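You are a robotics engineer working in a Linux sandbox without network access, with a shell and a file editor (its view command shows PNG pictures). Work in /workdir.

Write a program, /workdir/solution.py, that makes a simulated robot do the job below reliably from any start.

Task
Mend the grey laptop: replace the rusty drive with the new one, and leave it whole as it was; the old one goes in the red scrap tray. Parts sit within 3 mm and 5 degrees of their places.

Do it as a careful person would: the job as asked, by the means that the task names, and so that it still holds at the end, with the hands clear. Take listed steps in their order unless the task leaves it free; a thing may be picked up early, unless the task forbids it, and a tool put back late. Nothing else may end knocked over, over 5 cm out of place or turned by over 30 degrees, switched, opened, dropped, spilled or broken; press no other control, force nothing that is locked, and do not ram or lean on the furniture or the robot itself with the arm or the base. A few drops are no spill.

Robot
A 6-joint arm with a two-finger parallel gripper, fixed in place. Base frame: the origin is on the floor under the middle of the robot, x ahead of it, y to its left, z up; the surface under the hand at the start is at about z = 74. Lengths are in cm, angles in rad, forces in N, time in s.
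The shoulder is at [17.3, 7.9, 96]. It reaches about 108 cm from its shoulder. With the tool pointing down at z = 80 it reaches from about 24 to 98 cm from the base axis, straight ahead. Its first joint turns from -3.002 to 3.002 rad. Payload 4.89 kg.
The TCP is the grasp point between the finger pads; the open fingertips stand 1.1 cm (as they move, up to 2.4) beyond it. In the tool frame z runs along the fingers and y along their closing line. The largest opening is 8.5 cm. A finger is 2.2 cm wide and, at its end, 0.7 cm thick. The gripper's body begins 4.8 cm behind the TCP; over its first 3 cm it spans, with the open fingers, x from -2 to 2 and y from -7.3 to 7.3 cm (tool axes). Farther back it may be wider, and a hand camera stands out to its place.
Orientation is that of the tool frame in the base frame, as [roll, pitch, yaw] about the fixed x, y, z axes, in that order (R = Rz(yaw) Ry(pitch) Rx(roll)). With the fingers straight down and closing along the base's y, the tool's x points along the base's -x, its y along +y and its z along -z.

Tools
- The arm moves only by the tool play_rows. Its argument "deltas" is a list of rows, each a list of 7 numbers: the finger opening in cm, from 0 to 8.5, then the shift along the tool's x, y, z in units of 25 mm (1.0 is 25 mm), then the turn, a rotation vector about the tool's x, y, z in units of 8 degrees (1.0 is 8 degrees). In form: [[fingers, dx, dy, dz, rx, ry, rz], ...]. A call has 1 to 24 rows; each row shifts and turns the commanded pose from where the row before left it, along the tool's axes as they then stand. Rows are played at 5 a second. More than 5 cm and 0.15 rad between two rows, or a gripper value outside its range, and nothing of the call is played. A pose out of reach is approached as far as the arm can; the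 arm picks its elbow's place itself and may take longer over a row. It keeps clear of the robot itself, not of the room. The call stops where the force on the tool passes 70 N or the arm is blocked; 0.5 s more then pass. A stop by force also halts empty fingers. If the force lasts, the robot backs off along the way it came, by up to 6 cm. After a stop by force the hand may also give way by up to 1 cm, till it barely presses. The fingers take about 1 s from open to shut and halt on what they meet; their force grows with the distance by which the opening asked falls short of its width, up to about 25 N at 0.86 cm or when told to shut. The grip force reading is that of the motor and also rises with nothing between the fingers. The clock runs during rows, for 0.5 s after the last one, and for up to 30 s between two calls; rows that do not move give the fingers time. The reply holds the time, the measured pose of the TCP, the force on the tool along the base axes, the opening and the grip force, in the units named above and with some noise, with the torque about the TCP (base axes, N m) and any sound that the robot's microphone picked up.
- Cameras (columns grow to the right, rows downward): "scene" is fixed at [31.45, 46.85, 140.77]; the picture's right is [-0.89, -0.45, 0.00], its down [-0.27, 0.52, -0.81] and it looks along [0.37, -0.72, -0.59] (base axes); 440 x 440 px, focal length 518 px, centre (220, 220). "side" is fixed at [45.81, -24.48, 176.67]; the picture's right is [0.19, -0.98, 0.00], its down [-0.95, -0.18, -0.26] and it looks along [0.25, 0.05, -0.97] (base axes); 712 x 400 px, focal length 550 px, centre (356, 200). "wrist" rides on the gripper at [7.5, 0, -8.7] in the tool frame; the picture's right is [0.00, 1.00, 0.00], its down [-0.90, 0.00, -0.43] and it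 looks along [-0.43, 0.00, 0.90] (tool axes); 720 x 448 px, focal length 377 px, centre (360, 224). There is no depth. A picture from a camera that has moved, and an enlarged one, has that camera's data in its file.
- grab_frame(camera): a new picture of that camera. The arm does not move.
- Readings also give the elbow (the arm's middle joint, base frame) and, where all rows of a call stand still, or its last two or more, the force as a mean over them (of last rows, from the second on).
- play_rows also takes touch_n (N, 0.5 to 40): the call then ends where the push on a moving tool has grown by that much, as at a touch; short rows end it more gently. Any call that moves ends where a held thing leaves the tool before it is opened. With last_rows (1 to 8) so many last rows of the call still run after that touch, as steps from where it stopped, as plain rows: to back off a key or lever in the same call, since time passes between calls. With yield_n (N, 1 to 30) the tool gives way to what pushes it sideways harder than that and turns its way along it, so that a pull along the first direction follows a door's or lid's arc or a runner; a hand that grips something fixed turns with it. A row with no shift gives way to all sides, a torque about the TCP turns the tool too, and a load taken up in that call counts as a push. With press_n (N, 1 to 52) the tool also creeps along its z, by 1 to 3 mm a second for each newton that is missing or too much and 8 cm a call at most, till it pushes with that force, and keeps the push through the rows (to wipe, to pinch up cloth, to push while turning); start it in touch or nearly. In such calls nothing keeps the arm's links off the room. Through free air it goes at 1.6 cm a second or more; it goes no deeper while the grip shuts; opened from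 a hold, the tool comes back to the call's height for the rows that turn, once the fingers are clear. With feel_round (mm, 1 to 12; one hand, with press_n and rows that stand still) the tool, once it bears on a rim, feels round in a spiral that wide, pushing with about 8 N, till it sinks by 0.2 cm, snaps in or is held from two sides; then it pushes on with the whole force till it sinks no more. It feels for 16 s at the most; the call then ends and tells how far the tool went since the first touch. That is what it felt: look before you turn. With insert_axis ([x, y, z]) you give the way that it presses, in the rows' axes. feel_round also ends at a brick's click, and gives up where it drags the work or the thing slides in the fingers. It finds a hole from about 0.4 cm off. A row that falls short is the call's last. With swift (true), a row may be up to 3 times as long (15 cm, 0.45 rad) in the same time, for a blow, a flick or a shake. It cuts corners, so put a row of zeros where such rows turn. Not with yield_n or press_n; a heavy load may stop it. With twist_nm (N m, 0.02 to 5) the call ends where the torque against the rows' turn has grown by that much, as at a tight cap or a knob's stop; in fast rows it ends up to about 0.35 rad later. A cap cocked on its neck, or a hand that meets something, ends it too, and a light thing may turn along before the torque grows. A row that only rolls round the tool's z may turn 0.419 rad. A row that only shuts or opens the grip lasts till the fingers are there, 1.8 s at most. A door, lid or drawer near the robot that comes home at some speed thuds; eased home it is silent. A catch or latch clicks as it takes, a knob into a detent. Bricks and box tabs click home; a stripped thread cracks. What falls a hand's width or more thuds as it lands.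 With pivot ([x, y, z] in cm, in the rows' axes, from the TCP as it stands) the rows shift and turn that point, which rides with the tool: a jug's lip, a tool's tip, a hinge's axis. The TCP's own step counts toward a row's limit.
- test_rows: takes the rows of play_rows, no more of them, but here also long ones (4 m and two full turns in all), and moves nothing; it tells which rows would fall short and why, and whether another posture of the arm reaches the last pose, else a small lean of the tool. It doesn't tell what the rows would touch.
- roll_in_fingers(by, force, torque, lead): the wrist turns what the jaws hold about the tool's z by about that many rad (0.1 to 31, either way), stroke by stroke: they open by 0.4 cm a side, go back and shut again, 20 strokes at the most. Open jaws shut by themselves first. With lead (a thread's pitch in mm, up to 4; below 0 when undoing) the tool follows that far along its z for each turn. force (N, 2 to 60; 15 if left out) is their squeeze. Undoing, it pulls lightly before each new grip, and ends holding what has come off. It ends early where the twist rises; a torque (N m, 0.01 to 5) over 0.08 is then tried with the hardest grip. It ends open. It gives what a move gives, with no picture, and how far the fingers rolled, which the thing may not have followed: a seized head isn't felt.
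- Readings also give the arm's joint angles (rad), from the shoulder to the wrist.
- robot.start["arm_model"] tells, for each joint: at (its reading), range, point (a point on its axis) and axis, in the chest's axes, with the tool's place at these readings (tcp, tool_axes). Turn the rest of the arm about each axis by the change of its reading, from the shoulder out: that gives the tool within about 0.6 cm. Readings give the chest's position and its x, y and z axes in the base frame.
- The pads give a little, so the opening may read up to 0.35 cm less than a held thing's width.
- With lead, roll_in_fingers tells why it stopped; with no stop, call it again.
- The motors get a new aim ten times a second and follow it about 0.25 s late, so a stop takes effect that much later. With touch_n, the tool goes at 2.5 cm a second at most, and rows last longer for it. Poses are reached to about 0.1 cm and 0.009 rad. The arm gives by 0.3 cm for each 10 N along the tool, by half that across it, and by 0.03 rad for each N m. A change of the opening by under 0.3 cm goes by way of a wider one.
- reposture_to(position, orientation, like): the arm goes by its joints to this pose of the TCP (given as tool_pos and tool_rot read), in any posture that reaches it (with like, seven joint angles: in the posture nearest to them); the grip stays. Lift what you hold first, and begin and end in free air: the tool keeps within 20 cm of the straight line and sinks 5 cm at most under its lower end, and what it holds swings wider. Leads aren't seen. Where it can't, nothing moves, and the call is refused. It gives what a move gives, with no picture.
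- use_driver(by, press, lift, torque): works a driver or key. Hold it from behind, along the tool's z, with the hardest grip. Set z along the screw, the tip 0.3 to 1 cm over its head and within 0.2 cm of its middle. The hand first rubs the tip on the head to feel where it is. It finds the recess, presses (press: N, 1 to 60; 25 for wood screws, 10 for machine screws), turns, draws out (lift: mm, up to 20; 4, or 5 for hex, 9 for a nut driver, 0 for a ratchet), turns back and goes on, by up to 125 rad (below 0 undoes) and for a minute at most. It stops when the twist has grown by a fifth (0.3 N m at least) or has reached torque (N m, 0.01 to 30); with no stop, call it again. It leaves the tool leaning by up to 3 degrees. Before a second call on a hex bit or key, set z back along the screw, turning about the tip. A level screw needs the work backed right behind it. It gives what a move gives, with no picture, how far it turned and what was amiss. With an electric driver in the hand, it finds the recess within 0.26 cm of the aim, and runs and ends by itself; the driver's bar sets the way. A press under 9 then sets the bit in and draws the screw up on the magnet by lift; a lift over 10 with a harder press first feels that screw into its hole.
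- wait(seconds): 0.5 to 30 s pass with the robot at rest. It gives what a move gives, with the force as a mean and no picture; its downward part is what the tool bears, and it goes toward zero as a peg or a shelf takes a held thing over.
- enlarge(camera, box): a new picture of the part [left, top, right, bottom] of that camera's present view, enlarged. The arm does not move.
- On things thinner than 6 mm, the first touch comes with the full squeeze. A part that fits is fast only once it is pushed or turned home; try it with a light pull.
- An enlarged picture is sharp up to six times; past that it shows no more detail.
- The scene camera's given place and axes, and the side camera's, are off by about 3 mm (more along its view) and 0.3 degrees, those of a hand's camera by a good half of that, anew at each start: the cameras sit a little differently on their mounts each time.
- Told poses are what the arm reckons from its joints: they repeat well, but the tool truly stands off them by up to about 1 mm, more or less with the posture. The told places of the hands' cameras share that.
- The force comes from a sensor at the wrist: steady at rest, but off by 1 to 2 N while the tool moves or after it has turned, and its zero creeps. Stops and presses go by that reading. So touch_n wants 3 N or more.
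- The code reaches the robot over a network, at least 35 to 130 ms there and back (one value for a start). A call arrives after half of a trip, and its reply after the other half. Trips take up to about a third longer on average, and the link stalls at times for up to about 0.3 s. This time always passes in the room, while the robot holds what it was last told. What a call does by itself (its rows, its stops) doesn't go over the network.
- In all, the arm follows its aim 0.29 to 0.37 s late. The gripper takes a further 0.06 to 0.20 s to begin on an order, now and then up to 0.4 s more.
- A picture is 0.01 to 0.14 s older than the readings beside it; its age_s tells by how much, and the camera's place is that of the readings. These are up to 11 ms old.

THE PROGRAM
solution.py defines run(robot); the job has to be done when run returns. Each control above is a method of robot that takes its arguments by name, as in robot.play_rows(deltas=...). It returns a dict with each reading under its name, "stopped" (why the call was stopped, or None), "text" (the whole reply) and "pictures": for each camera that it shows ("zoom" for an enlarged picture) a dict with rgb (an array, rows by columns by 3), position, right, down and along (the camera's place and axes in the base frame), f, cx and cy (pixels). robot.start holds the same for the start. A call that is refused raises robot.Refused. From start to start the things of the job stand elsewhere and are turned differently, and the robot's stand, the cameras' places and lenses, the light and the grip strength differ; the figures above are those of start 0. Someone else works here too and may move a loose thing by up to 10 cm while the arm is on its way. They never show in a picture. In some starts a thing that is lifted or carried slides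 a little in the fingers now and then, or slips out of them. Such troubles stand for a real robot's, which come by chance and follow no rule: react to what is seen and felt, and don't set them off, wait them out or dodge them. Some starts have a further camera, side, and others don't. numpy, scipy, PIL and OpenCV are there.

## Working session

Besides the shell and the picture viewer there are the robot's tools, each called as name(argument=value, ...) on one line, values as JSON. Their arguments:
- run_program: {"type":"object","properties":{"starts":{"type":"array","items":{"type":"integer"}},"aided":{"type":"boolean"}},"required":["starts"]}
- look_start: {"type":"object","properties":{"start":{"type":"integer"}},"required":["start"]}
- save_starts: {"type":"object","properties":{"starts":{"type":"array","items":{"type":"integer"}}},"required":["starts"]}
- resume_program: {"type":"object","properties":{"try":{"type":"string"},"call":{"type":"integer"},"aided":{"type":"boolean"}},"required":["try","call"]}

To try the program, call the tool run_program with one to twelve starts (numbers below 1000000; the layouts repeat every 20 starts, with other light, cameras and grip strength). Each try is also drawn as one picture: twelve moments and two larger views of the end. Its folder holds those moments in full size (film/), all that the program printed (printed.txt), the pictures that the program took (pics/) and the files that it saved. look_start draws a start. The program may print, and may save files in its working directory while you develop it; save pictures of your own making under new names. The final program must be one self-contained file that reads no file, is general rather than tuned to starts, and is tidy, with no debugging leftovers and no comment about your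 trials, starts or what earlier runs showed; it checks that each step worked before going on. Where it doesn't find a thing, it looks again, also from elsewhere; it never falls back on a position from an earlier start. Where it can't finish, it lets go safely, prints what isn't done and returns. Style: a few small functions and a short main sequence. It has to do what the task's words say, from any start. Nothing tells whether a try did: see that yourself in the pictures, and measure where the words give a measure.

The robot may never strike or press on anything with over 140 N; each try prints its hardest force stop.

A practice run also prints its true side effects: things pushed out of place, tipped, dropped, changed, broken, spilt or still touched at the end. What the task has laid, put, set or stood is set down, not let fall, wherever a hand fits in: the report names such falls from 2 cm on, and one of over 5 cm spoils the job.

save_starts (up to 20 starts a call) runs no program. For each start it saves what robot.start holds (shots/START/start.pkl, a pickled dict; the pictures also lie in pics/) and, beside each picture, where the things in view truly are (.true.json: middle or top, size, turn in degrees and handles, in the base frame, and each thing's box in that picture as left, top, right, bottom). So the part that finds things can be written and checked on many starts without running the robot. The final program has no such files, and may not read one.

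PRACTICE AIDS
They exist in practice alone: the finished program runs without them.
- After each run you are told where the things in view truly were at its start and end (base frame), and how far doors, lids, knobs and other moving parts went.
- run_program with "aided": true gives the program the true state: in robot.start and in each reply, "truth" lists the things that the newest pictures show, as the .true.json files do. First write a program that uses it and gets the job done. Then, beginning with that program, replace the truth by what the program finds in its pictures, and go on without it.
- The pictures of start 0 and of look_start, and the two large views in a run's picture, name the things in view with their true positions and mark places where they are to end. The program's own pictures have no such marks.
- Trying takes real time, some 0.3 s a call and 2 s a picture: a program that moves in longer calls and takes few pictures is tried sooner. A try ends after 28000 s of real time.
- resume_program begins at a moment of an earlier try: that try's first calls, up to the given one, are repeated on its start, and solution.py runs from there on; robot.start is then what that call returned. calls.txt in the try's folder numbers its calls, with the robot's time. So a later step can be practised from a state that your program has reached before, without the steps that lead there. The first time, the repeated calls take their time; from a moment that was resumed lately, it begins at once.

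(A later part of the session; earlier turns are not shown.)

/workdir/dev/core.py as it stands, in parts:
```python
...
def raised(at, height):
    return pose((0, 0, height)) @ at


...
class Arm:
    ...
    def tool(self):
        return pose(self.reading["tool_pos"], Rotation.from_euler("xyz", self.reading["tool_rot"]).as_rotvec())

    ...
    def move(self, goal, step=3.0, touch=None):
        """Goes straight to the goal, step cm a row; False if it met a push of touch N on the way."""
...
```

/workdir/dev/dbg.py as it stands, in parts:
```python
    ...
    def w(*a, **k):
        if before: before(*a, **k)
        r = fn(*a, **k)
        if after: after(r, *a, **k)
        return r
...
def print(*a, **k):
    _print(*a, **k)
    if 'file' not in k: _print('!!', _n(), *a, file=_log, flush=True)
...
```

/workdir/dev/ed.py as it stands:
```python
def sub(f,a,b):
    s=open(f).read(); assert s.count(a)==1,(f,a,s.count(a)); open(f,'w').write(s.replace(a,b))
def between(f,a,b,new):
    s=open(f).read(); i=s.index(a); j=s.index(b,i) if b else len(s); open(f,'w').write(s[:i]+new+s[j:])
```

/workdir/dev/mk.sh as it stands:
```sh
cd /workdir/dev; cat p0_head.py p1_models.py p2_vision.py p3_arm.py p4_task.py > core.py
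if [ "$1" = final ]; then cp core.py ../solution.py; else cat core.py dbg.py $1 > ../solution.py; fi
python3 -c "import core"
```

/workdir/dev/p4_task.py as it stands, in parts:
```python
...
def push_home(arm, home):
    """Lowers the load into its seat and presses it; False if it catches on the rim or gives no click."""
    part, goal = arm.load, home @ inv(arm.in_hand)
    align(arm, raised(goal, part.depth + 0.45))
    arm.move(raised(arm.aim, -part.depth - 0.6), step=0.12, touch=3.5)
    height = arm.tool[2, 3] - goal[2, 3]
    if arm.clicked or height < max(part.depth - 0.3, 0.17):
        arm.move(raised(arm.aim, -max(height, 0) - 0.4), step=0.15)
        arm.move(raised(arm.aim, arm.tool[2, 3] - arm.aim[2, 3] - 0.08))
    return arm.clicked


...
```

```bash
cd /workdir; for s in 3 16 6 18; do echo "== $s"; cut -c1-150 runs/009_start$s/log.txt | sed 's/stopped in row/st/; s/the force on the tool chang\?//'; done
```

```text
== 3
   #1 t0 see laptop 0.89 [ 87.48 -23.44  73.89] h-101.9 t0.4
   #1 t0 see new drive 0.94 [ 60.31 -40.02  73.76] h59.3 t3.2
   #1 t0 see scrap tray 0.82 [82.66  6.45 73.54] h-89.6 t7.0
   #3 t8 see laptop 0.98 [ 87.11 -24.34  74.14] h-102.0 t0.2
mount   0.9  -0.6   0.6   0.8   3.0  -3.5 laptop [ 87.12 -24.17  74.07] h-101.7 t0.0
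#9 t19 take_off battery
   free [ 67.15 -19.75  74.07] h-101.7 t0.0
#12 t23 pick battery
   #14 t28 see battery 0.88 [ 95.4  -25.96  76.31] h-101.7 t0.7
   #18 t38 [95.27, -25.88, 81.17] F [0.4, 0.4, -2.5] gap 4.93 None pop 
   #20 t39 held battery  -0.7  -1.1  -1.7 -33.4  -0.5  -0.6 0.73
   #23 t44 held battery  -0.8  -1.1  -1.5 -41.6  -0.6  -0.1 0.73
   #25 t50 [67.11, -19.85, 77.68] F [0.5, 0.1, -2.1] gap 4.93 st 9:   
#27 t53 take_off cover
   free [61.9  18.75 74.07] h-101.7 t0.0
#31 t58 pick cover
   #33 t62 see cover 0.71 [ 82.37 -27.26  77.17] h-101.7 t0.2
   #37 t72 [82.4, -27.31, 81.55] F [0.7, -0.6, -1.4] gap 1.21 None pop 
   #39 t73 held cover   1.6   0.0  -0.7  -0.8  -2.1   1.8 0.76
   #41 t79 held cover   1.2  -0.1  -1.0  -0.8  -2.4   2.9 0.90
   #43 t84 [61.95, 18.87, 76.94] F [0.1, -0.2, -0.6] gap 1.21 st 8:   
#45 t87 draw_nearer
   #48 t92 see laptop 0.98 [ 87.08 -24.16  74.09] h-101.7 t0.0
   #52 t105 [74.59, -21.34, 78.83] F [10.0, -2.6, -0.4] gap 1.27 None  
   #57 t114 see laptop 0.99 [ 84.65 -23.51  74.07] h-101.9 t0.0
   #59 t116 see laptop 0.98 [ 84.65 -23.51  74.08] h-101.9 t0.0
#59 t116 scrap rusty drive
   #61 t119 see scrap tray 0.93 [82.22  5.88 74.06] h-89.9 t0.2
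#61 t119 pick rusty drive
   #63 t122 see rusty drive 0.90 [ 77.71 -31.03  75.26] h-101.9 t1.0
   #65 t124 see rusty drive 0.93 [ 77.72 -31.05  75.24] h-101.9 t1.0
   #69 t134 [77.68, -31.0, 80.06] F [0.4, -0.9, -1.9] gap 0.99 None pop 
   #71 t136 held rusty drive   1.3  -0.1   0.0  13.4  -7.1   0.4 0.78
   #73 t140 held rusty drive   1.3  -0.3  -0.2  11.9  -8.8  -0.1 0.80
   #73 t140 see scrap tray 0.88 [82.33  5.88 74.02] h-89.8 t0.3
   #75 t145 [82.44, 6.03, 77.82] F [0.0, -0.4, 1.3] gap 0.99 st 8:   
   #80 t151 see rusty drive 0.83 [82.43  5.92 74.45] h-89.9 t0.4
   #80 t151 see scrap tray 0.87 [82.33  5.86 74.06] h-89.8 t0.6
#80 t151 install new drive
#80 t151 pick new drive
   #83 t160 see new drive 0.94 [ 59.94 -41.03  74.06] h59.3 t0.1
   #89 t172 held new drive  -1.9   0.9  -1.1   5.0   0.4   1.4 0.85
   #92 t179 held new drive   1.0   0.8  -1.0  -1.9  -1.8   1.9 0.80
   #92 t179 see laptop 0.90 [ 84.66 -23.47  74.08] h-101.9 t0.0
   #95 t184 aligned in 3   0.2   0.2  -0.4  -1.9   1.8   0.2
   #96 t187 [77.66, -30.9, 78.74] F [-0.2, 1.1, -2.1] gap 0.99 st 13:  snap 
   #98 t190 PUSH new drive True   0.0   0.2  -0.1   0.1   1.8   0.2
   #103 t196 see new drive 0.93 [ 77.7  -31.02  75.29] h-101.8 t0.4
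#103 t196 install cover
#103 t196 pick cover
   #105 t201 see cover 0.95 [61.89 18.75 74.08] h-101.8 t0.1
   #111 t212 held cover   1.5   0.1  -0.4  -3.8  -3.4   0.8 0.90
   #113 t217 held cover   1.6   0.1  -0.5  -4.9  -2.3   0.9 0.73
   #113 t217 see laptop 0.90 [ 84.65 -23.51  74.07] h-101.8 t0.1
   #122 t230 aligned in 9  -0.2   0.1   0.4  -0.8   1.5  -1.2
   #123 t233 [79.93, -26.43, 79.97] F [1.1, -2.4, -2.9] gap 1.21 st 10:  snap 
   #125 t236 PUSH cover True  -0.2   0.0  -0.3  -0.8   1.5  -1.2
   #129 t240 see cover 0.70 [ 79.92 -26.59  77.19] h-101.9 t0.3
#129 t240 install battery
#129 t240 pick battery
   #131 t244 see battery 0.88 [ 67.18 -19.79  74.07] h-101.7 t0.1
   #137 t256 held battery  -0.3  -0.3  -0.7   6.6  -0.5   0.1 0.73
   #139 t260 held battery  -0.3  -0.2  -0.5   6.4  -0.4   0.5 0.73
   #139 t260 see laptop 0.75 [ 84.64 -23.59  74.1 ] h-101.9 t0.2
   #142 t265 aligned in 3  -0.1   0.1   0.2  -0.2   1.6  -2.0
   #143 t268 [92.99, -25.33, 80.2] F [0.7, 0.5, -1.7] gap 4.87 st 13:   
   #144 t270 [93.0, -25.34, 79.78] F [1.7, 1.2, 3.7] gap 4.87 None snap 
   #145 t272 PUSH battery True  -0.4   0.1   0.2   0.8  -0.4   0.0
   #149 t276 see battery 0.88 [ 92.93 -25.3   76.29] h-102.0 t0.3
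!! #149 t276 The laptop is mended and the rusty drive is in the scrap tray.
== 16
   #1 t0 see laptop 0.89 [ 83.33 -18.13  73.85] h-85.8 t0.3
   #1 t0 see new drive 0.63 [ 84.46 -50.51  73.97] h-119.6 t3.2
   #1 t0 see scrap tray 0.91 [77.46 10.23 72.93] h-89.5 t3.3
   #3 t10 see laptop 0.98 [ 83.6  -18.54  74.1 ] h-85.7 t0.2
mount  -2.0   1.7   2.6  -2.4   1.8   2.3 laptop [ 83.98 -18.65  73.98] h-85.8 t0.0
#9 t22 take_off battery
   free [ 62.95 -18.7   73.98] h-85.8 t0.0
#12 t26 pick battery
   #14 t30 see battery 0.88 [ 92.47 -17.98  76.2 ] h-85.8 t0.2
   #18 t40 [92.49, -18.03, 81.02] F [-0.1, 0.3, -2.9] gap 4.91 None pop 
   #20 t42 held battery  -0.3  -0.8  -1.2   0.7  -2.3   0.4 0.88
   #22 t46 held battery  -0.3  -0.7  -0.8  -0.5  -1.9   0.2 0.91
   #24 t51 [63.07, -18.73, 77.54] F [0.4, 0.0, -2.6] gap 4.91 st 9:   
#26 t54 take_off cover
   free [57.35 24.7  73.98] h-85.8 t0.0
#30 t60 pick cover
   #32 t64 see cover 0.69 [ 80.26 -22.95  77.07] h-85.8 t0.1
   #36 t73 [80.28, -23.0, 81.39] F [0.1, -0.1, -1.5] gap 1.2 None pop 
   #38 t74 held cover   1.5  -0.2  -0.3  -2.4   4.6   0.3 0.78
   #40 t80 held cover   1.5  -0.2  -0.3  -2.5   1.9  -1.0 0.90
   #42 t85 [57.4, 24.82, 76.85] F [0.6, 0.3, 0.1] gap 1.2 st 8:   
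#44 t88 draw_nearer
#44 t88 scrap rusty drive
   #47 t92 see scrap tray 0.93 [77.17 10.88 73.97] h-90.2 t0.2
   #49 t94 see scrap tray 0.93 [77.14 10.89 73.97] h-90.2 t0.1
#49 t94 pick rusty drive
   #51 t98 see rusty drive 0.90 [ 79.4  -27.81  75.16] h-85.8 t0.9
   #55 t107 [79.38, -27.85, 80.12] F [0.2, -0.2, -2.4] gap 1.01 None pop 
   #57 t109 held rusty drive   1.5  -0.0  -1.1  16.1   0.5  -1.7 0.78
   #59 t113 held rusty drive   1.4   0.3  -0.7  14.9  -0.4  -2.9 0.79
   #59 t113 see scrap tray 0.90 [77.27 10.88 73.93] h-90.2 t0.2
   #61 t119 [77.29, 10.94, 77.8] F [0.4, -0.6, -0.1] gap 1.01 st 8:   
   #66 t125 see rusty drive 0.81 [77.25 10.81 74.33] h-90.4 t0.5
   #66 t125 see scrap tray 0.94 [77.24 10.83 73.93] h-90.2 t0.6
#66 t125 install new drive
#66 t125 pick new drive
   #68 t130 see new drive 0.92 [ 85.45 -51.72  73.98] h-124.1 t0.2
   #70 t132 see new drive 0.95 [ 85.47 -51.74  73.96] h-124.1 t0.2
   #76 t143 held new drive   1.6  -0.2  -0.8 -104.0  -2.3  -2.1 0.74
   #78 t146 held new drive   1.2  -1.2  -0.5 -105.4   2.0  -2.2 0.82
   #78 t146 see laptop 0.92 [ 83.97 -18.65  73.98] h-85.8 t0.1
   #91 t165 aligned in 13   0.3   0.1   0.2  -1.4  -1.6  -1.8
   #92 t168 [79.14, -27.73, 78.59] F [-1.4, -0.4, -2.7] gap 1.01 st 14:  snap 
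   #94 t171 PUSH new drive True   0.1   0.1  -0.1   2.6   0.4  -1.6
   #99 t177 see new drive 0.93 [ 79.38 -27.83  75.18] h-85.8 t0.4
#99 t177 install cover
#99 t177 pick cover
   #101 t182 see cover 0.95 [57.38 24.67 73.96] h-86.0 t0.2
   #107 t193 held cover   1.1  -0.9  -0.5   1.4   2.0  -1.6 0.90
   #109 t199 held cover   1.1  -0.7  -0.8   1.6   4.1  -1.2 0.78
   #109 t199 see laptop 0.87 [ 83.95 -18.66  73.99] h-85.8 t0.3
   #120 t214 aligned in 11   0.3   0.3   0.2   3.6   0.2  -1.4
   #121 t217 [80.36, -22.82, 79.93] F [0.2, 0.5, -0.9] gap 1.2 st 10:  snap 
   #123 t220 PUSH cover True   0.2   0.0  -0.0   1.6   0.2  -2.4
   #127 t224 see cover 0.70 [ 80.26 -22.94  77.09] h-86.0 t0.2
#127 t224 install battery
#127 t224 pick battery
   #129 t228 see battery 0.92 [ 62.99 -18.74  74.  ] h-85.8 t0.2
   #135 t241 held battery   0.0  -0.5  -1.0   3.2  -3.6   2.6 0.88
   #137 t245 held battery  -0.0  -0.6  -1.0   1.0  -1.5   2.6 0.90
   #137 t245 see laptop 0.67 [ 83.96 -18.62  74.02] h-85.8 t0.1
   #138 t247 aligned in 1  -0.1   0.2  -0.3   0.6   2.5  -0.3
   #139 t250 [92.57, -18.03, 80.21] F [1.2, -0.1, -2.1] gap 4.91 st 13:   
   #141 t254 PUSH battery False  -0.1   0.5   0.9   2.6   2.5   1.7
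   #144 t257 held battery  -0.1  -0.7  -1.1   1.8  -2.3   2.3 0.92
   #144 t257 see laptop 0.71 [ 83.96 -18.64  74.04] h-85.8 t0.1
   #149 t264 aligned in 5   0.1   0.1  -0.3   0.2   0.6  -2.7
   #150 t267 [92.52, -18.01, 80.28] F [0.9, 0.4, -1.6] gap 4.91 st 12:   
   #151 t270 [92.53, -18.03, 79.7] F [-0.3, 0.3, 3.3] gap 4.91 None snap 
   #152 t271 PUSH battery True  -0.1   0.2  -0.7   2.4   0.6  -2.7
   #156 t276 see battery 0.79 [ 92.46 -18.06  76.2 ] h-86.0 t0.4
!! #156 t276 The laptop is mended and the rusty drive is in the scrap tray.
== 6
   #1 t0 see laptop 0.90 [ 65.44 -31.34  74.3 ] h-109.0 t0.1
   #1 t0 see new drive 0.91 [ 86.71 -29.22  76.75] h-90.4 t3.3
   #1 t0 see scrap tray 0.95 [77.11  0.83 72.71] h-90.1 t2.3
   #3 t7 see laptop 0.98 [ 66.23 -32.    74.02] h-108.6 t0.2
mount  -0.6  -1.9  -0.2   3.4  -0.9  -2.8 laptop [ 65.94 -31.99  73.92] h-108.5 t0.0
#9 t19 take_off battery
   free [55.25 -2.25 73.92] h-108.5 t0.0
#12 t23 pick battery
   #14 t27 see battery 0.88 [ 74.02 -34.71  76.13] h-108.5 t0.3
   #18 t37 [74.06, -34.73, 81.03] F [0.0, -0.1, -2.3] gap 4.87 None pop 
   #20 t39 held battery  -0.2   0.5  -0.6   4.5  -9.9   0.9 0.73
   #22 t43 held battery   0.1   0.8  -0.8   8.3  -9.6  -0.1 0.73
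   #24 t48 [55.12, -2.22, 77.42] F [-0.2, 0.3, -2.1] gap 4.87 st 8:   
#26 t52 take_off cover
   free [ 56.65 -58.95  73.92] h-108.5 t0.0
#32 t61 pick cover
   #34 t64 see cover 0.70 [ 60.87 -34.5   77.04] h-108.5 t0.4
   #38 t73 [60.85, -34.48, 81.44] F [-0.2, -0.2, -0.8] gap 1.2 None pop 
   #40 t74 held cover   1.7  -0.2  -1.4  -6.3   0.8   3.5 0.76
   #42 t78 held cover   1.5  -0.5  -1.1  -6.3  -0.6   5.1 0.93
   #44 t83 [56.78, -58.79, 76.87] F [-0.3, -1.0, 0.2] gap 1.2 st 9:   
#46 t86 draw_nearer
#46 t86 scrap rusty drive
   #49 t93 see scrap tray 0.93 [77.25  0.82 73.91] h-89.9 t0.2
   #51 t94 see scrap tray 0.95 [77.24  0.83 73.9 ] h-89.9 t0.3
#51 t94 pick rusty drive
   #53 t98 see rusty drive 0.91 [ 58.16 -38.65  75.09] h-108.5 t1.0
   #57 t108 [58.22, -38.67, 79.98] F [-0.2, 0.0, -1.3] gap 1.01 None pop 
   #59 t110 held rusty drive   1.5  -1.0  -0.3  13.2  -2.9  -1.1 0.75
   #61 t114 held rusty drive   1.5  -1.6  -0.2  12.4  -5.4  -2.1 0.81
   #61 t114 see scrap tray 0.90 [77.32  0.81 73.88] h-89.8 t0.7
   #63 t120 [77.57, 0.93, 77.73] F [-0.4, -0.4, 0.5] gap 1.01 st 9:   
   #68 t126 see rusty drive 0.84 [77.37  0.78 74.27] h-89.8 t1.2
   #68 t126 see scrap tray 0.87 [77.33  0.82 73.87] h-89.8 t0.8
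#68 t126 install new drive
#68 t126 pick new drive
   #70 t130 see new drive 0.94 [ 88.13 -31.8   73.9 ] h-91.8 t0.4
   #72 t132 see new drive 0.93 [ 88.11 -31.81  73.88] h-91.8 t0.5
   #78 t144 held new drive   1.6   0.0  -0.1   4.8   0.7   0.2 0.89
   #80 t148 held new drive   1.2   0.6   0.0   1.9  -1.0  -0.2 0.85
   #80 t148 see laptop 0.90 [ 65.93 -31.95  73.92] h-108.5 t0.1
   #81 t150 aligned in 1   0.2   0.3   0.4   3.8  -2.5  -0.8
   #82 t154 [58.13, -38.45, 78.46] F [0.5, -0.4, -3.0] gap 1.01 st 14:  snap 
   #84 t157 PUSH new drive True  -0.4  -0.1  -0.3   4.8  -2.5  -0.8
   #89 t163 see new drive 0.93 [ 58.13 -38.66  75.11] h-108.5 t0.3
#89 t163 install cover
#89 t163 pick cover
   #91 t166 see cover 0.95 [ 56.71 -58.93  73.94] h-108.5 t0.2
!! #94 t173 Trying again, as the fingers missed the cover.
#94 t173 free_hand
#96 t176 install cover
#96 t176 pick cover
   #99 t179 see cover 0.92 [ 65.73 -60.13  73.91] h-109.2 t0.3
   #101 t181 see cover 0.95 [ 65.75 -60.17  73.91] h-109.2 t0.1
   #107 t193 held cover   1.5   0.6  -0.4  -1.8  -2.4   1.2 0.90
   #109 t197 held cover   1.8   0.4   0.1   0.2  -1.3   2.9 0.78
   #109 t197 see laptop 0.91 [ 65.86 -31.99  73.94] h-108.5 t0.2
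   #112 t202 aligned in 3  -0.0   0.1  -0.1   0.4  -0.3  -0.0
   #113 t204 [60.81, -34.31, 79.82] F [-0.3, 1.7, 0.5] gap 1.2 st 9:  snap 
   #115 t207 PUSH cover True  -0.1  -0.0   0.2   0.4  -0.3  -0.0
   #119 t212 see cover 0.67 [ 60.8  -34.48  77.02] h-108.7 t0.2
#119 t212 install battery
#119 t212 pick battery
   #121 t216 see battery 0.88 [55.19 -2.21 73.9 ] h-108.6 t0.5
   #127 t229 held battery  -0.5   0.5  -0.8   3.7  -5.3   0.3 0.73
   #129 t233 held battery  -0.5   0.5  -0.5   5.6  -6.3  -0.3 0.73
   #129 t233 see laptop 0.75 [ 65.93 -32.    73.96] h-108.7 t0.2
   #132 t238 aligned in 3   0.0   0.1   0.1   1.0   0.7  -2.3
   #133 t241 [73.88, -34.74, 80.19] F [1.2, -0.2, -3.9] gap 4.87 st 11:   
   #134 t244 [73.92, -34.75, 79.65] F [-1.2, 1.1, 4.5] gap 4.87 None snap 
   #135 t245 PUSH battery True  -0.3   0.0   0.3   2.0  -1.3  -0.3
   #139 t249 see battery 0.88 [ 74.03 -34.69  76.16] h-108.8 t0.1
!! #139 t249 The laptop is mended and the rusty drive is in the scrap tray.
== 18
   #1 t0 see laptop 0.92 [ 64.49 -32.96  74.41] h-85.3 t0.6
   #1 t0 see new drive 0.95 [ 66.56 -63.41  73.87] h-168.9 t0.9
   #1 t0 see scrap tray 0.95 [68.2   2.41 72.75] h-89.9 t2.9
   #3 t9 see laptop 0.98 [ 64.54 -32.84  73.75] h-85.1 t0.2
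mount  -2.0  -0.3  -2.9  -1.1   1.2   1.7 laptop [ 64.42 -33.    73.99] h-85.2 t0.0
#9 t21 take_off battery
   free [ 44.4  -35.15  73.99] h-85.2 t0.0
#12 t25 pick battery
   #14 t29 see battery 0.88 [ 72.86 -32.27  76.2 ] h-85.2 t0.3
   #18 t39 [72.85, -32.26, 81.0] F [0.5, -0.4, -2.8] gap 4.88 None pop 
   #20 t41 held battery   0.3  -1.0  -0.3   2.1   1.2   2.2 0.56
   #22 t44 held battery   0.2  -0.8  -0.2   1.8   0.7   1.8 0.88
   #24 t50 [44.5, -35.16, 77.43] F [0.3, -0.8, -2.2] gap 4.88 st 8:   
#26 t53 take_off cover
   free [47.55 14.9  73.99] h-85.2 t0.0
#30 t59 pick cover
   #32 t63 see cover 0.70 [ 60.73 -37.32  77.12] h-85.1 t0.3
   #36 t72 [60.85, -37.3, 81.43] F [-0.4, 0.0, -1.7] gap 1.2 None pop 
   #38 t74 held cover   0.8  -0.9  -0.8  -1.2   5.6   2.3 0.74
   #40 t79 held cover   1.1  -0.9  -1.0  -3.2   1.2   1.2 0.90
   #42 t85 [47.63, 15.0, 76.88] F [-0.5, -0.2, 0.6] gap 1.2 st 8:   
#44 t88 draw_nearer
#44 t88 scrap rusty drive
   #47 t92 see scrap tray 0.93 [67.28  0.95 73.94] h-90.0 t0.2
   #49 t93 see scrap tray 0.93 [67.27  0.92 73.96] h-90.0 t0.1
#49 t93 pick rusty drive
   #51 t97 see rusty drive 0.90 [ 59.91 -42.22  75.18] h-85.2 t0.6
   #55 t106 [59.85, -42.28, 80.15] F [-0.4, 0.0, -2.1] gap 1.0 None pop 
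   #57 t108 held rusty drive   1.0   0.2  -0.7  16.8  -0.6  -1.7 0.81
   #59 t113 held rusty drive   1.0   0.3  -1.0  15.3  -1.7  -2.6 0.78
   #59 t113 see scrap tray 0.86 [67.38  0.9  73.95] h-90.0 t0.2
   #61 t118 [67.35, 1.04, 77.88] F [-0.2, 0.3, 0.1] gap 1.0 st 8:   
   #66 t124 see rusty drive 0.80 [67.36  0.95 74.36] h-89.9 t0.9
   #66 t124 see scrap tray 0.87 [67.41  0.88 73.96] h-90.0 t0.9
#66 t124 install new drive
#66 t124 pick new drive
   #68 t130 see new drive 0.90 [ 66.06 -63.69  73.95] h-168.8 t0.3
   #74 t141 held new drive   1.3   0.0   0.3  19.0   3.0  -1.5 0.81
   #76 t145 held new drive   1.1  -1.7   0.4  17.9   2.6  -0.7 0.82
   #76 t145 see laptop 0.89 [ 64.37 -33.02  73.99] h-85.1 t0.1
   #79 t150 aligned in 3  -0.3   0.3   0.2  -0.2   2.9   1.7
   #80 t153 [60.11, -42.09, 78.48] F [-0.6, -0.5, -2.6] gap 1.0 st 14:  snap 
   #82 t156 PUSH new drive True  -0.1   0.4  -0.4   5.8   2.8   1.7
   #87 t162 see new drive 0.93 [ 59.88 -42.23  75.19] h-85.0 t0.6
#87 t162 install cover
#87 t162 pick cover
   #89 t166 see cover 0.95 [47.57 14.88 73.98] h-85.1 t0.2
   #95 t178 held cover   1.3  -0.6   0.1  -1.5  -0.9   1.0 0.90
   #97 t184 held cover   1.0  -0.6   0.6  -0.1   2.2   2.0 0.77
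   #97 t184 see laptop 0.90 [ 64.33 -33.02  74.02] h-85.2 t0.1
   #108 t199 aligned in 11   0.0  -0.2  -0.0  -2.3   2.4  -1.8
   #109 t201 [60.75, -37.23, 79.84] F [0.4, 0.5, -1.4] gap 1.2 st 9:  snap 
   #110 t203 [60.76, -37.24, 79.84] F [-2.3, 2.7, 7.4] gap 1.2 None  
   #111 t204 PUSH cover True  -0.0   0.1  -0.0  -0.3   2.4  -1.8
   #115 t208 see cover 0.68 [ 60.67 -37.31  77.12] h-85.4 t0.1
#115 t208 install battery
#115 t208 pick battery
   #117 t213 see battery 0.88 [ 44.4  -35.16  73.97] h-85.1 t0.5
   #123 t225 held battery  -0.3  -0.6  -1.4  -5.3  -1.0  -0.9 0.88
   #125 t228 held battery  -0.2  -1.3  -1.6  -7.6  -1.5  -1.9 0.60
   #125 t228 see laptop 0.67 [ 64.36 -32.96  73.98] h-85.3 t0.4
   #128 t234 aligned in 3   0.2   0.2   0.1  -3.0   0.5   0.0
   #129 t237 [72.94, -32.27, 80.24] F [0.9, -0.3, -3.3] gap 4.88 st 12:   
   #130 t239 [72.9, -32.28, 79.72] F [0.2, 0.8, 4.6] gap 4.88 None snap 
   #131 t240 PUSH battery True   0.3  -0.3   0.1  -3.0  -1.5   0.0
   #135 t245 see battery 0.88 [ 72.81 -32.26  76.17] h-85.2 t0.1
!! #135 t245 The laptop is mended and the rusty drive is in the scrap tray.
```

```bash
cd /workdir/dev; python3 - <<'EOF'
from ed import *
f='p4_task.py'
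sub(f,'''        arm.move(raised(arm.aim, -max(height, 0) - 0.4), step=0.15)
''','''        arm.move(raised(arm.aim, -max(height, 0) - 0.4), step=0.15)
        if not arm.clicked and arm.tool[2, 3] < goal[2, 3] + 0.3:
            arm.move(raised(arm.aim, -0.45), step=0.15)
''')
EOF
bash mk.sh; cat > /workdir/dev/lg.sh <<'EOF'
for d in "$@"; do echo "== $d"; cut -c1-150 /workdir/runs/$d/log.txt | sed 's/stopped in row/st/; s/the force on the tool chang\?//'; done
EOF
```

```text
(no output)
```

run_program(starts=[21,24,25,27,28,29,30,31,32,33,34,35])

```text
start 21: the program ran to its end; ended at 251 s after 130 calls; force stops 0; side effects: none; picture: runs/010_start21/film.png
truly, at the start (base frame, cm): grey laptop middle [62.9, -22.1, 76.1], turned -93.0 degrees; new drive middle [58.2, -51.1, 74.9], turned 121.0 degrees; grey bay cover middle [60.8, -27.6, 77.6], turned -93.0 degrees; slim battery middle [71.3, -22.5, 77.3], turned -93.0 degrees; scrap top [62.3, 11.0, 74.4], turned -90.0 degrees; red scrap tray middle [62.3, 11.0, 75.1], turned -90.0 degrees
truly, at the end (base frame, cm): grey laptop middle [62.9, -22.1, 76.1], turned -93.0 degrees; new drive middle [57.1, -30.7, 76.1], turned -93.0 degrees; grey bay cover middle [60.8, -27.5, 77.6], turned -93.0 degrees; slim battery middle [71.3, -22.5, 77.3], turned -93.0 degrees; rusty drive middle [62.5, 10.9, 75.3], turned -90.0 degrees; scrap top [62.3, 11.0, 74.4], turned -90.0 degrees; small memory module middle [67.1, -22.6, 75.6], turned -93.0 degrees; small memory module middle [63.6, -22.4, 75.6], turned -93.0 degrees; leaflet middle [93.1, -14.2, 87.3], turned -93.0 degrees; red scrap tray middle [62.3, 11.0, 75.1], turned -90.0 degrees
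The laptop is mended and the rusty drive is in the scrap tray.

start 24: the program ran to its end; ended at 244 s after 135 calls; force stops 0; side effects: none; picture: runs/010_start24/film.png
truly, at the start (base frame, cm): grey laptop middle [58.4, -22.3, 76.1], turned -99.0 degrees; new drive middle [74.8, -53.2, 74.9], turned 62.0 degrees; grey bay cover middle [55.8, -27.5, 77.6], turned -99.0 degrees; slim battery middle [66.7, -23.6, 77.3], turned -99.0 degrees; rusty drive middle [51.8, -30.2, 76.1], turned -99.0 degrees; scrap top [67.3, 6.0, 74.4], turned -90.0 degrees
truly, at the end (base frame, cm): grey laptop middle [58.4, -22.3, 76.1], turned -99.0 degrees; new drive middle [51.8, -30.2, 76.1], turned -99.0 degrees; grey bay cover middle [55.8, -27.5, 77.6], turned -99.0 degrees; slim battery middle [66.7, -23.6, 77.3], turned -99.0 degrees; rusty drive middle [67.4, 6.0, 75.3], turned -90.0 degrees; scrap top [67.3, 6.0, 74.4], turned -90.0 degrees; small memory module middle [62.6, -23.2, 75.6], turned -99.0 degrees; small memory module middle [59.2, -22.7, 75.6], turned -99.0 degrees; leaflet middle [95.6, -23.8, 87.3], turned -97.0 degrees; red scrap tray middle [67.3, 6.0, 75.1], turned -90.0 degrees
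The laptop is mended and the rusty drive is in the scrap tray.

start 25: the program ran to its end; ended at 258 s after 148 calls; force stops 0; side effects: none; picture: runs/010_start25/film.png
truly, at the start (base frame, cm): grey laptop middle [65.5, -12.1, 76.1], turned -92.0 degrees; new drive middle [53.9, -38.1, 74.9], turned 102.0 degrees; grey bay cover middle [63.4, -17.5, 77.6], turned -92.0 degrees; slim battery middle [73.9, -12.4, 77.3], turned -92.0 degrees; scrap top [67.3, 16.0, 74.4], turned -90.0 degrees; red scrap tray middle [67.3, 16.0, 75.1], turned -90.0 degrees
truly, at the end (base frame, cm): grey laptop middle [65.4, -12.0, 76.1], turned -92.0 degrees; new drive middle [59.7, -20.6, 76.1], turned -93.0 degrees; grey bay cover middle [63.4, -17.5, 77.6], turned -93.0 degrees; slim battery middle [73.9, -12.4, 77.3], turned -92.0 degrees; rusty drive middle [67.4, 15.9, 75.3], turned -90.0 degrees; scrap top [67.3, 16.0, 74.4], turned -90.0 degrees; small memory module middle [69.7, -12.5, 75.6], turned -92.0 degrees; small memory module middle [66.2, -12.3, 75.6], turned -92.0 degrees; leaflet middle [98.9, -16.2, 87.3], turned -70.0 degrees; red scrap tray middle [67.3, 16.0, 75.1], turned -90.0 degrees
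The laptop is mended and the rusty drive is in the scrap tray.

start 27: the program ran to its end; ended at 261 s after 143 calls; force stops 0; side effects: none; picture: runs/010_start27/film.png
truly, at the start (base frame, cm): grey laptop middle [64.5, -8.4, 76.1], turned -88.0 degrees; new drive middle [61.9, -33.6, 74.9], turned 143.0 degrees; grey bay cover middle [62.9, -13.9, 77.6], turned -88.0 degrees; slim battery middle [72.9, -8.0, 77.3], turned -88.0 degrees; rusty drive middle [59.5, -17.4, 76.1], turned -88.0 degrees; scrap top [62.3, 21.0, 74.4], turned -90.0 degrees; small memory module middle [68.8, -8.4, 75.6], turned -88.0 degrees
truly, at the end (base frame, cm): grey laptop middle [64.5, -8.3, 76.1], turned -88.0 degrees; new drive middle [59.5, -17.3, 76.1], turned -88.0 degrees; grey bay cover middle [62.9, -13.9, 77.6], turned -88.0 degrees; slim battery middle [72.9, -8.0, 77.3], turned -88.0 degrees; rusty drive middle [62.4, 21.0, 75.3], turned -90.0 degrees; scrap top [62.3, 21.0, 74.4], turned -90.0 degrees; small memory module middle [68.7, -8.4, 75.6], turned -88.0 degrees; small memory module middle [65.3, -8.6, 75.6], turned -88.0 degrees; leaflet middle [96.4, 1.8, 87.3], turned -94.0 degrees; red scrap tray middle [62.3, 21.0, 75.1], turned -90.0 degrees
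The laptop is mended and the rusty drive is in the scrap tray.

start 28: the program ran to its end; ended at 280 s after 156 calls; force stops 0; side effects: none; picture: runs/010_start28/film.png
truly, at the start (base frame, cm): grey laptop middle [57.3, -19.6, 76.1], turned -112.0 degrees; new drive middle [54.0, -46.9, 74.9], turned 101.0 degrees; grey bay cover middle [53.5, -24.0, 77.6], turned -112.0 degrees; slim battery middle [65.1, -22.8, 77.3], turned -112.0 degrees; rusty drive middle [49.0, -25.8, 76.1], turned -112.0 degrees; scrap top [67.3, 11.0, 74.4], turned -90.0 degrees; red scrap tray middle [67.3, 11.0, 75.1], turned -90.0 degrees
truly, at the end (base frame, cm): grey laptop middle [57.3, -19.6, 76.1], turned -112.0 degrees; new drive middle [49.0, -25.7, 76.1], turned -112.0 degrees; grey bay cover middle [53.5, -24.0, 77.6], turned -112.0 degrees; slim battery middle [65.0, -22.7, 77.3], turned -112.0 degrees; rusty drive middle [67.4, 11.0, 75.3], turned -90.0 degrees; scrap top [67.3, 11.0, 74.4], turned -90.0 degrees; small memory module middle [61.1, -21.4, 75.6], turned -112.0 degrees; small memory module middle [57.9, -20.1, 75.6], turned -112.0 degrees; red scrap tray middle [67.3, 11.0, 75.1], turned -90.0 degrees; leaflet middle [102.0, -11.2, 87.3], turned -87.0 degrees
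The laptop is mended and the rusty drive is in the scrap tray.

start 29: the program ran to its end; ended at 301 s after 177 calls; force stops 0; side effects: none; picture: runs/010_start29/film.png
truly, at the start (base frame, cm): grey laptop middle [70.8, -12.2, 76.1], turned -106.0 degrees; new drive middle [64.0, -40.0, 74.9], turned -171.0 degrees; grey bay cover middle [67.5, -17.0, 77.6], turned -106.0 degrees; slim battery middle [78.8, -14.6, 77.3], turned -106.0 degrees; rusty drive middle [63.2, -19.1, 76.1], turned -106.0 degrees; scrap top [72.3, 16.0, 74.4], turned -90.0 degrees; red scrap tray middle [72.3, 16.0, 75.1], turned -90.0 degrees
truly, at the end (base frame, cm): grey laptop middle [70.7, -12.2, 76.1], turned -107.0 degrees; new drive middle [63.1, -19.1, 76.1], turned -107.0 degrees; grey bay cover middle [67.4, -17.0, 77.6], turned -107.0 degrees; slim battery middle [78.8, -14.6, 77.3], turned -107.0 degrees; rusty drive middle [72.5, 16.0, 75.3], turned -90.0 degrees; scrap top [72.3, 16.0, 74.4], turned -90.0 degrees; small memory module middle [74.7, -13.6, 75.6], turned -107.0 degrees; small memory module middle [71.4, -12.7, 75.6], turned -107.0 degrees; leaflet middle [100.9, -14.4, 87.3], turned -94.0 degrees; red scrap tray middle [72.3, 16.0, 75.1], turned -90.0 degrees
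Trying again, as the rusty drive does not lie in the tray.
The laptop is mended and the rusty drive is in the scrap tray.

start 30: the program ran to its end; ended at 279 s after 158 calls; force stops 0; side effects: none; picture: runs/010_start30/film.png
truly, at the start (base frame, cm): grey laptop middle [76.8, -10.2, 76.1], turned -96.0 degrees; new drive middle [70.7, -41.8, 74.9], turned -90.0 degrees; grey bay cover middle [74.3, -15.5, 77.6], turned -96.0 degrees; slim battery middle [85.1, -11.2, 77.3], turned -96.0 degrees; rusty drive middle [70.4, -18.4, 76.1], turned -96.0 degrees; scrap top [77.3, 21.0, 74.4], turned -90.0 degrees
truly, at the end (base frame, cm): grey laptop middle [76.7, -10.2, 76.1], turned -97.0 degrees; new drive middle [70.4, -18.4, 76.1], turned -97.0 degrees; grey bay cover middle [74.3, -15.5, 77.6], turned -97.0 degrees; slim battery middle [85.1, -11.2, 77.3], turned -97.0 degrees; rusty drive middle [77.4, 21.0, 75.3], turned -90.0 degrees; scrap top [77.3, 21.0, 74.4], turned -90.0 degrees; small memory module middle [80.9, -11.0, 75.6], turned -97.0 degrees; small memory module middle [77.5, -10.6, 75.6], turned -97.0 degrees; leaflet middle [108.3, -18.3, 87.3], turned -83.0 degrees; red scrap tray middle [77.3, 21.0, 75.1], turned -90.0 degrees
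The laptop is mended and the rusty drive is in the scrap tray.

start 31: the program ran to its end; ended at 320 s after 166 calls; force stops 0; side effects: none; picture: runs/010_start31/film.png
truly, at the start (base frame, cm): grey laptop middle [70.0, -12.7, 76.1], turned -79.0 degrees; new drive middle [63.6, -43.6, 74.9], turned 81.0 degrees; grey bay cover middle [69.2, -18.4, 77.6], turned -79.0 degrees; slim battery middle [78.2, -11.1, 77.3], turned -79.0 degrees; rusty drive middle [66.4, -22.3, 76.1], turned -79.0 degrees; scrap top [77.3, 16.0, 74.4], turned -90.0 degrees; small memory module middle [74.2, -12.1, 75.6], turned -79.0 degrees
truly, at the end (base frame, cm): grey laptop middle [70.0, -12.7, 76.1], turned -79.0 degrees; new drive middle [66.3, -22.3, 76.1], turned -79.0 degrees; grey bay cover middle [69.2, -18.4, 77.6], turned -79.0 degrees; slim battery middle [78.2, -11.1, 77.3], turned -79.0 degrees; rusty drive middle [77.4, 16.0, 75.3], turned -90.0 degrees; scrap top [77.3, 16.0, 74.4], turned -90.0 degrees; small memory module middle [74.2, -12.1, 75.6], turned -79.0 degrees; small memory module middle [70.8, -12.8, 75.6], turned -79.0 degrees; leaflet middle [102.6, -19.3, 87.3], turned -109.0 degrees; red scrap tray middle [77.3, 16.0, 75.1], turned -90.0 degrees
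Trying again, as the cover slipped out of the fingers.
Trying again, as the cover slipped out of the fingers.
The laptop is mended and the rusty drive is in the scrap tray.

start 32: the program ran to its end; ended at 246 s after 136 calls; force stops 0; side effects: none; picture: runs/010_start32/film.png
truly, at the start (base frame, cm): grey laptop middle [80.8, -11.7, 76.1], turned -86.0 degrees; new drive middle [69.2, -41.4, 74.9], turned 117.0 degrees; grey bay cover middle [79.4, -17.3, 77.6], turned -86.0 degrees; slim battery middle [89.2, -11.1, 77.3], turned -86.0 degrees; rusty drive middle [76.1, -20.8, 76.1], turned -86.0 degrees; scrap top [77.3, 16.0, 74.4], turned -90.0 degrees; small memory module middle [85.1, -11.6, 75.6], turned -86.0 degrees
truly, at the end (base frame, cm): grey laptop middle [80.8, -11.7, 76.1], turned -86.0 degrees; new drive middle [76.0, -20.8, 76.1], turned -86.0 degrees; grey bay cover middle [79.3, -17.3, 77.6], turned -86.0 degrees; slim battery middle [89.2, -11.1, 77.3], turned -86.0 degrees; rusty drive middle [77.3, 16.0, 75.3], turned -90.0 degrees; scrap top [77.3, 16.0, 74.4], turned -90.0 degrees; small memory module middle [85.0, -11.6, 75.6], turned -86.0 degrees; small memory module middle [81.6, -11.9, 75.6], turned -86.0 degrees; leaflet middle [110.7, -10.8, 87.3], turned -85.0 degrees; red scrap tray middle [77.3, 16.0, 75.1], turned -90.0 degrees
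The laptop is mended and the rusty drive is in the scrap tray.

start 33: the program ran to its end; ended at 293 s after 173 calls; force stops 0; side effects: none; picture: runs/010_start33/film.png
truly, at the start (base frame, cm): grey laptop middle [71.2, -23.2, 76.1], turned -101.0 degrees; new drive middle [69.3, -53.8, 74.9], turned 145.0 degrees; grey bay cover middle [68.4, -28.3, 77.6], turned -101.0 degrees; slim battery middle [79.4, -24.8, 77.3], turned -101.0 degrees; rusty drive middle [64.3, -30.9, 76.1], turned -101.0 degrees; scrap top [72.3, 6.0, 74.4], turned -90.0 degrees; red scrap tray middle [72.3, 6.0, 75.1], turned -90.0 degrees
truly, at the end (base frame, cm): grey laptop middle [71.2, -23.2, 76.1], turned -101.0 degrees; new drive middle [64.3, -30.9, 76.1], turned -101.0 degrees; grey bay cover middle [68.3, -28.3, 77.6], turned -101.0 degrees; slim battery middle [79.4, -24.8, 77.3], turned -100.0 degrees; rusty drive middle [72.4, 6.1, 75.3], turned -90.0 degrees; scrap top [72.3, 6.0, 74.4], turned -90.0 degrees; small memory module middle [75.3, -24.2, 75.6], turned -101.0 degrees; small memory module middle [71.9, -23.6, 75.6], turned -101.0 degrees; leaflet middle [103.9, -28.9, 87.3], turned -83.0 degrees; red scrap tray middle [72.3, 6.0, 75.1], turned -90.0 degrees
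The laptop is mended and the rusty drive is in the scrap tray.

start 34: the program ran to its end; ended at 252 s after 133 calls; force stops 0; side effects: none; picture: runs/010_start34/film.png
truly, at the start (base frame, cm): grey laptop middle [72.1, -18.1, 76.1], turned -99.0 degrees; new drive middle [69.6, -43.6, 74.9], turned 154.0 degrees; grey bay cover middle [69.4, -23.2, 77.6], turned -99.0 degrees; slim battery middle [80.4, -19.4, 77.3], turned -99.0 degrees; rusty drive middle [65.4, -26.0, 76.1], turned -99.0 degrees; scrap top [77.3, 11.0, 74.4], turned -90.0 degrees; small memory module middle [76.2, -19.0, 75.6], turned -99.0 degrees
truly, at the end (base frame, cm): grey laptop middle [72.1, -18.1, 76.1], turned -99.0 degrees; new drive middle [65.4, -25.9, 76.1], turned -99.0 degrees; grey bay cover middle [69.4, -23.2, 77.6], turned -99.0 degrees; slim battery middle [80.4, -19.4, 77.3], turned -99.0 degrees; rusty drive middle [77.4, 11.0, 75.3], turned -90.0 degrees; scrap top [77.3, 11.0, 74.4], turned -90.0 degrees; small memory module middle [76.2, -19.0, 75.6], turned -99.0 degrees; small memory module middle [72.8, -18.4, 75.6], turned -99.0 degrees; leaflet middle [109.6, -17.5, 87.3], turned -90.0 degrees; red scrap tray middle [77.3, 11.0, 75.1], turned -90.0 degrees
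The laptop is mended and the rusty drive is in the scrap tray.

start 35: the program ran to its end; ended at 271 s after 152 calls; force stops 0; side effects: none; picture: runs/010_start35/film.png
truly, at the start (base frame, cm): grey laptop middle [66.9, -26.7, 76.1], turned -91.0 degrees; new drive middle [69.4, -56.6, 74.9], turned 147.0 degrees; grey bay cover middle [65.0, -32.2, 77.6], turned -91.0 degrees; slim battery middle [75.3, -26.9, 77.3], turned -91.0 degrees; rusty drive middle [61.4, -35.4, 76.1], turned -91.0 degrees; scrap top [67.3, 6.0, 74.4], turned -90.0 degrees; small memory module middle [67.7, -27.0, 75.6], turned -91.0 degrees; red scrap tray middle [67.3, 6.0, 75.1], turned -90.0 degrees; small memory module middle [71.2, -27.1, 75.6], turned -91.0 degrees
truly, at the end (base frame, cm): grey laptop middle [66.9, -26.7, 76.1], turned -91.0 degrees; new drive middle [61.4, -35.4, 76.1], turned -91.0 degrees; grey bay cover middle [64.9, -32.2, 77.6], turned -91.0 degrees; slim battery middle [75.3, -26.9, 77.3], turned -91.0 degrees; rusty drive middle [67.3, 6.0, 75.3], turned -90.0 degrees; scrap top [67.3, 6.0, 74.4], turned -90.0 degrees; small memory module middle [71.1, -27.1, 75.6], turned -91.0 degrees; small memory module middle [67.7, -27.0, 75.6], turned -91.0 degrees; leaflet middle [101.0, -18.0, 87.3], turned -103.0 degrees; red scrap tray middle [67.3, 6.0, 75.1], turned -90.0 degrees
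The laptop is mended and the rusty drive is in the scrap tray.
```

```bash
cd /workdir/dev; cat > st.py <<'EOF'
import sys,re,glob,collections
for d in sorted(sum([glob.glob('/workdir/runs/'+a+'*') for a in sys.argv[1:]],[])):
    L=open(d+'/log.txt').read().splitlines()
    push=' '.join(m[1][0]+('+' if m[2]=='True' else '-(%s)'%m[3]) for l in L for m in [re.search(r'PUSH (.*) (True|False) +\S+ +\S+ +(\S+)',l)] if m)
    sc=collections.defaultdict(list)
    for l in L:
        m=re.search(r'see (\D+) (\d\.\d\d)',l)
        if m: sc[m[1][:3]].append(float(m[2]))
        m=re.search(r'held (\D+?) .* (\d\.\d\d)$',l)
        if m: sc['h'+m[1][:3]].append(float(m[2]))
    snd=''.join(w[0] for l in L for w in re.findall(r'\b(pop|snap|thud|click|crack)\b',l) if not l.startswith('!!'))
    print(d.split('/')[-1],snd,'|',push,'|',' '.join('%s%d'%(k,100*min(v)) for k,v in sorted(sc.items())),'| tr',sum(l.startswith('!!') for l in L)-1,'REACH'*any('REACH' in l for l in L))
EOF
python3 st.py 010; bash lg.sh 010_start29 | sed -n '22,75p'; bash lg.sh 010_start31 | grep -B6 -A14 Trying
```

```text
010_start21 pppsss | n+ c+ b+ | bat88 cov69 hbat73 hcov71 hnew84 hrus77 lap75 new91 rus83 scr85 | tr 0 
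010_start24 pppsss | n+ c+ b+ | bat88 cov70 hbat73 hcov74 hnew81 hrus77 lap64 new91 rus83 scr82 | tr 0 
010_start25 pppsss | n+ c+ b+ | bat88 cov69 hbat56 hcov73 hnew83 hrus77 lap72 new93 rus81 scr80 | tr 0 
010_start27 pppsss | n+ c+ b+ | bat88 cov67 hbat88 hcov72 hnew81 hrus73 lap64 new89 rus81 scr81 | tr 0 
010_start28 pppsss | n+ c+ b-(8.5) b+ | bat88 cov68 hbat73 hcov74 hnew84 hrus80 lap62 new93 rus81 scr93 | tr 0 
010_start29 pppsss | n+ c+ b-(9.0) b+ | bat88 cov67 hbat88 hcov72 hnew81 hrus78 lap62 new91 rus81 scr74 | tr 1 
010_start30 pppsss | n+ c+ b+ | bat88 cov70 hbat73 hcov68 hnew81 hrus76 lap73 new93 rus81 scr85 | tr 0 
010_start31 pppsss | n+ c+ b+ | bat88 cov67 hbat73 hcov72 hnew80 hrus80 lap69 new93 rus83 scr77 | tr 2 
010_start32 pppsss | n+ c+ b+ | bat88 cov67 hbat73 hcov67 hnew80 hrus75 lap77 new81 rus81 scr85 | tr 0 
010_start33 pppsss | n+ c+ b-(10.3) b-(10.2) b-(10.1) b+ | bat88 cov68 hbat73 hcov71 hnew80 hrus78 lap69 new93 rus81 scr82 | tr 0 
010_start34 pppsss | n+ c+ b+ | bat88 cov69 hbat73 hcov64 hnew81 hrus75 lap77 new86 rus81 scr86 | tr 0 
010_start35 pppsss | n+ c+ b+ | bat88 cov69 hbat73 hcov71 hnew78 hrus78 lap77 new93 rus81 scr86 | tr 0 
   #44 t84 [51.98, -55.08, 76.91] F [-0.8, -0.5, -0.1] gap 1.2 st 8:   
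#46 t86 draw_nearer
#46 t86 scrap rusty drive
   #49 t93 see scrap tray 0.93 [72.26 16.08 74.  ] h-90.0 t0.2
#49 t93 pick rusty drive
   #51 t96 see rusty drive 0.89 [ 63.08 -19.09  75.18] h-106.5 t0.9
   #55 t105 [63.05, -19.06, 80.07] F [-0.1, 0.3, -1.6] gap 1.0 None pop 
   #57 t107 held rusty drive  -0.3   0.4   0.1  11.0   2.7  -1.3 0.80
   #59 t111 held rusty drive  -0.8   0.6   0.1  11.2   0.7  -1.5 0.78
   #59 t111 see scrap tray 0.93 [72.37 16.1  74.  ] h-90.0 t0.8
   #61 t117 [72.37, 16.0, 77.81] F [-0.3, 0.1, 0.2] gap 1.0 st 9:   
   #66 t123 see rusty drive 0.83 [72.38 16.1  74.36] h-89.6 t0.5
   #66 t123 see scrap tray 0.74 [67.05 16.11 77.82] h-179.9 t0.1
!! #66 t123 Trying again, as the rusty drive does not lie in the tray.
#66 t123 free_hand
#68 t126 scrap rusty drive
   #70 t128 see scrap tray 0.93 [72.25 16.07 74.01] h-90.0 t0.2
#70 t128 pick rusty drive
   #72 t129 see rusty drive 0.81 [72.4  16.1  74.35] h-89.9 t1.1
   #78 t141 held rusty drive  -0.9  -0.4  -0.3  12.4  -0.8  -2.2 0.81
   #80 t142 held rusty drive  -1.0  -0.3  -0.4  14.4  -3.7  -3.2 0.81
   #80 t142 see scrap tray 0.88 [72.34 16.16 73.99] h-90.0 t1.2
   #82 t148 [72.5, 15.97, 77.84] F [-0.2, -1.1, -0.4] gap 1.0 st 8:   
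   #87 t154 see rusty drive 0.88 [72.47 16.05 74.4 ] h-89.8 t1.1
   #87 t154 see scrap tray 0.85 [72.36 16.11 74.01] h-90.0 t1.0
#87 t154 install new drive
#87 t154 pick new drive
   #89 t158 see new drive 0.91 [ 63.92 -39.92  74.02] h-171.1 t0.5
   #95 t170 held new drive   0.6   0.4   0.4  14.2  -1.8  -1.1 0.81
   #97 t173 held new drive  -0.8   0.9   0.4  13.2  -2.6  -1.1 0.83
   #97 t173 see laptop 0.92 [ 70.62 -12.11  74.03] h-106.5 t0.1
   #100 t178 aligned in 3  -0.3   0.1  -0.6  -3.7  -0.9  -0.8
   #101 t181 [63.02, -19.09, 78.57] F [-0.3, 0.4, -3.4] gap 1.0 st 13:  snap 
   #103 t184 PUSH new drive True  -0.3  -0.0   0.1   2.3  -0.9  -2.8
   #108 t190 see new drive 0.91 [ 63.03 -19.03  75.21] h-106.5 t0.2
#108 t190 install cover
#108 t190 pick cover
   #110 t194 see cover 0.94 [ 52.01 -55.05  74.05] h-106.3 t0.1
   #116 t205 held cover  -0.7  -0.2  -0.9  -7.3   1.0   3.2 0.92
   #118 t210 held cover  -0.6  -0.4  -0.2  -5.1   3.4   3.4 0.72
   #118 t210 see laptop 0.96 [ 70.56 -12.09  74.06] h-106.5 t0.2
   #123 t217 aligned in 5  -0.1   0.1   0.3  -1.9  -0.1  -2.5
   #124 t220 [65.63, -14.86, 80.01] F [-0.5, -0.6, -1.0] gap 1.2 st 9:  snap 
   #125 t222 [65.63, -14.86, 80.01] F [-3.1, 0.9, 9.2] gap 1.2 None  
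   #126 t223 PUSH cover True   0.3   0.3   0.5  -1.9  -0.1  -2.5
   #130 t227 see cover 0.69 [ 65.6  -14.8   77.11] h-106.8 t0.1
#130 t227 install battery
#130 t227 pick battery
   #132 t231 see battery 0.88 [51.41 -6.03 74.04] h-106.4 t0.5
   #138 t243 held battery  -0.2  -0.7  -0.6  -1.0   1.2   3.2 0.92
   #140 t247 held battery  -0.4  -0.8  -0.4  -0.3   2.0   2.7 0.92
   #140 t247 see laptop 0.67 [ 70.62 -12.07  74.09] h-106.8 t0.2
   #155 t267 aligned in 15  -0.3  -0.3   0.4   1.2  -3.0  -3.0
   #156 t269 [78.8, -14.51, 80.63] F [0.2, 0.8, -3.0] gap 4.88 st 9:   
   #24 t50 [57.12, 16.02, 77.87] F [0.1, -0.2, -1.8] gap 4.87 st 8:   
#26 t53 take_off cover
   free [ 53.85 -61.05  73.98] h-79.2 t0.0
#34 t67 pick cover
   #36 t70 see cover 0.69 [ 66.59 -17.42  77.06] h-79.2 t0.0
   #40 t80 [66.53, -17.43, 81.42] F [-0.1, -0.2, -0.9] gap 0.0 None pop 
!! #40 t80 Trying again, as the cover slipped out of the fingers.
#40 t80 free_hand
#42 t83 take_off cover
   free [ 53.85 -61.05  73.98] h-79.2 t0.0
#49 t95 pick cover
   #51 t98 see cover 0.70 [ 66.59 -17.42  77.18] h-79.4 t0.1
   #57 t109 held cover  -0.1  -0.6  -0.1  -4.9   7.0  -0.2 0.74
   #59 t114 held cover  -0.0  -0.9  -3.9 -39.5   1.6   1.3 0.93
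   #61 t120 [53.85, -61.08, 77.16] F [-0.2, -0.1, -0.4] gap 1.2 st 9:   
#63 t123 draw_nearer
#63 t123 scrap rusty drive
   #66 t130 see scrap tray 0.93 [77.21 15.95 73.96] h-90.0 t0.1
   #68 t132 see scrap tray 0.93 [77.22 15.97 73.98] h-90.1 t0.2
#68 t132 pick rusty drive
   #70 t136 see rusty drive 0.89 [ 66.29 -22.36  75.18] h-79.3 t0.9
--
   #114 t221 see new drive 0.93 [ 66.27 -22.34  75.19] h-79.4 t0.4
#114 t221 install cover
#114 t221 pick cover
   #116 t225 see cover 0.94 [ 53.84 -61.07  73.99] h-79.3 t0.1
   #122 t237 held cover   0.2   0.0  -1.3  -4.2  -0.6   0.4 0.92
   #123 t240 [59.17, -42.86, 81.76] F [0.4, 1.2, -0.2] gap 0.0 st 10: the held thing left the to  
!! #123 t240 Trying again, as the cover slipped out of the fingers.
#123 t240 free_hand
#125 t243 install cover
#125 t243 pick cover
   #127 t245 see cover 0.96 [ 56.03 -53.18  74.  ] h-79.6 t0.1
   #129 t247 see cover 0.94 [ 56.04 -53.17  73.99] h-79.5 t0.0
   #135 t260 held cover   0.1   0.4  -1.1   3.0  -3.6   1.3 0.90
   #137 t264 held cover   0.0   0.3  -4.2 -37.9   2.7   2.1 0.72
   #137 t264 see laptop 0.93 [ 69.75 -12.75  74.01] h-79.2 t0.2
   #140 t270 aligned in 3  -0.3   0.1   0.1   2.2   1.0  -0.1
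   #141 t272 [66.44, -17.43, 80.27] F [0.3, 0.6, -1.9] gap 1.2 st 9:  snap 
   #143 t275 PUSH cover True   0.1   0.1  -0.3   1.2   1.0  -0.1
   #147 t280 see cover 0.67 [ 66.6  -17.4   77.11] h-79.4 t0.1
#147 t280 install battery
#147 t280 pick battery
```

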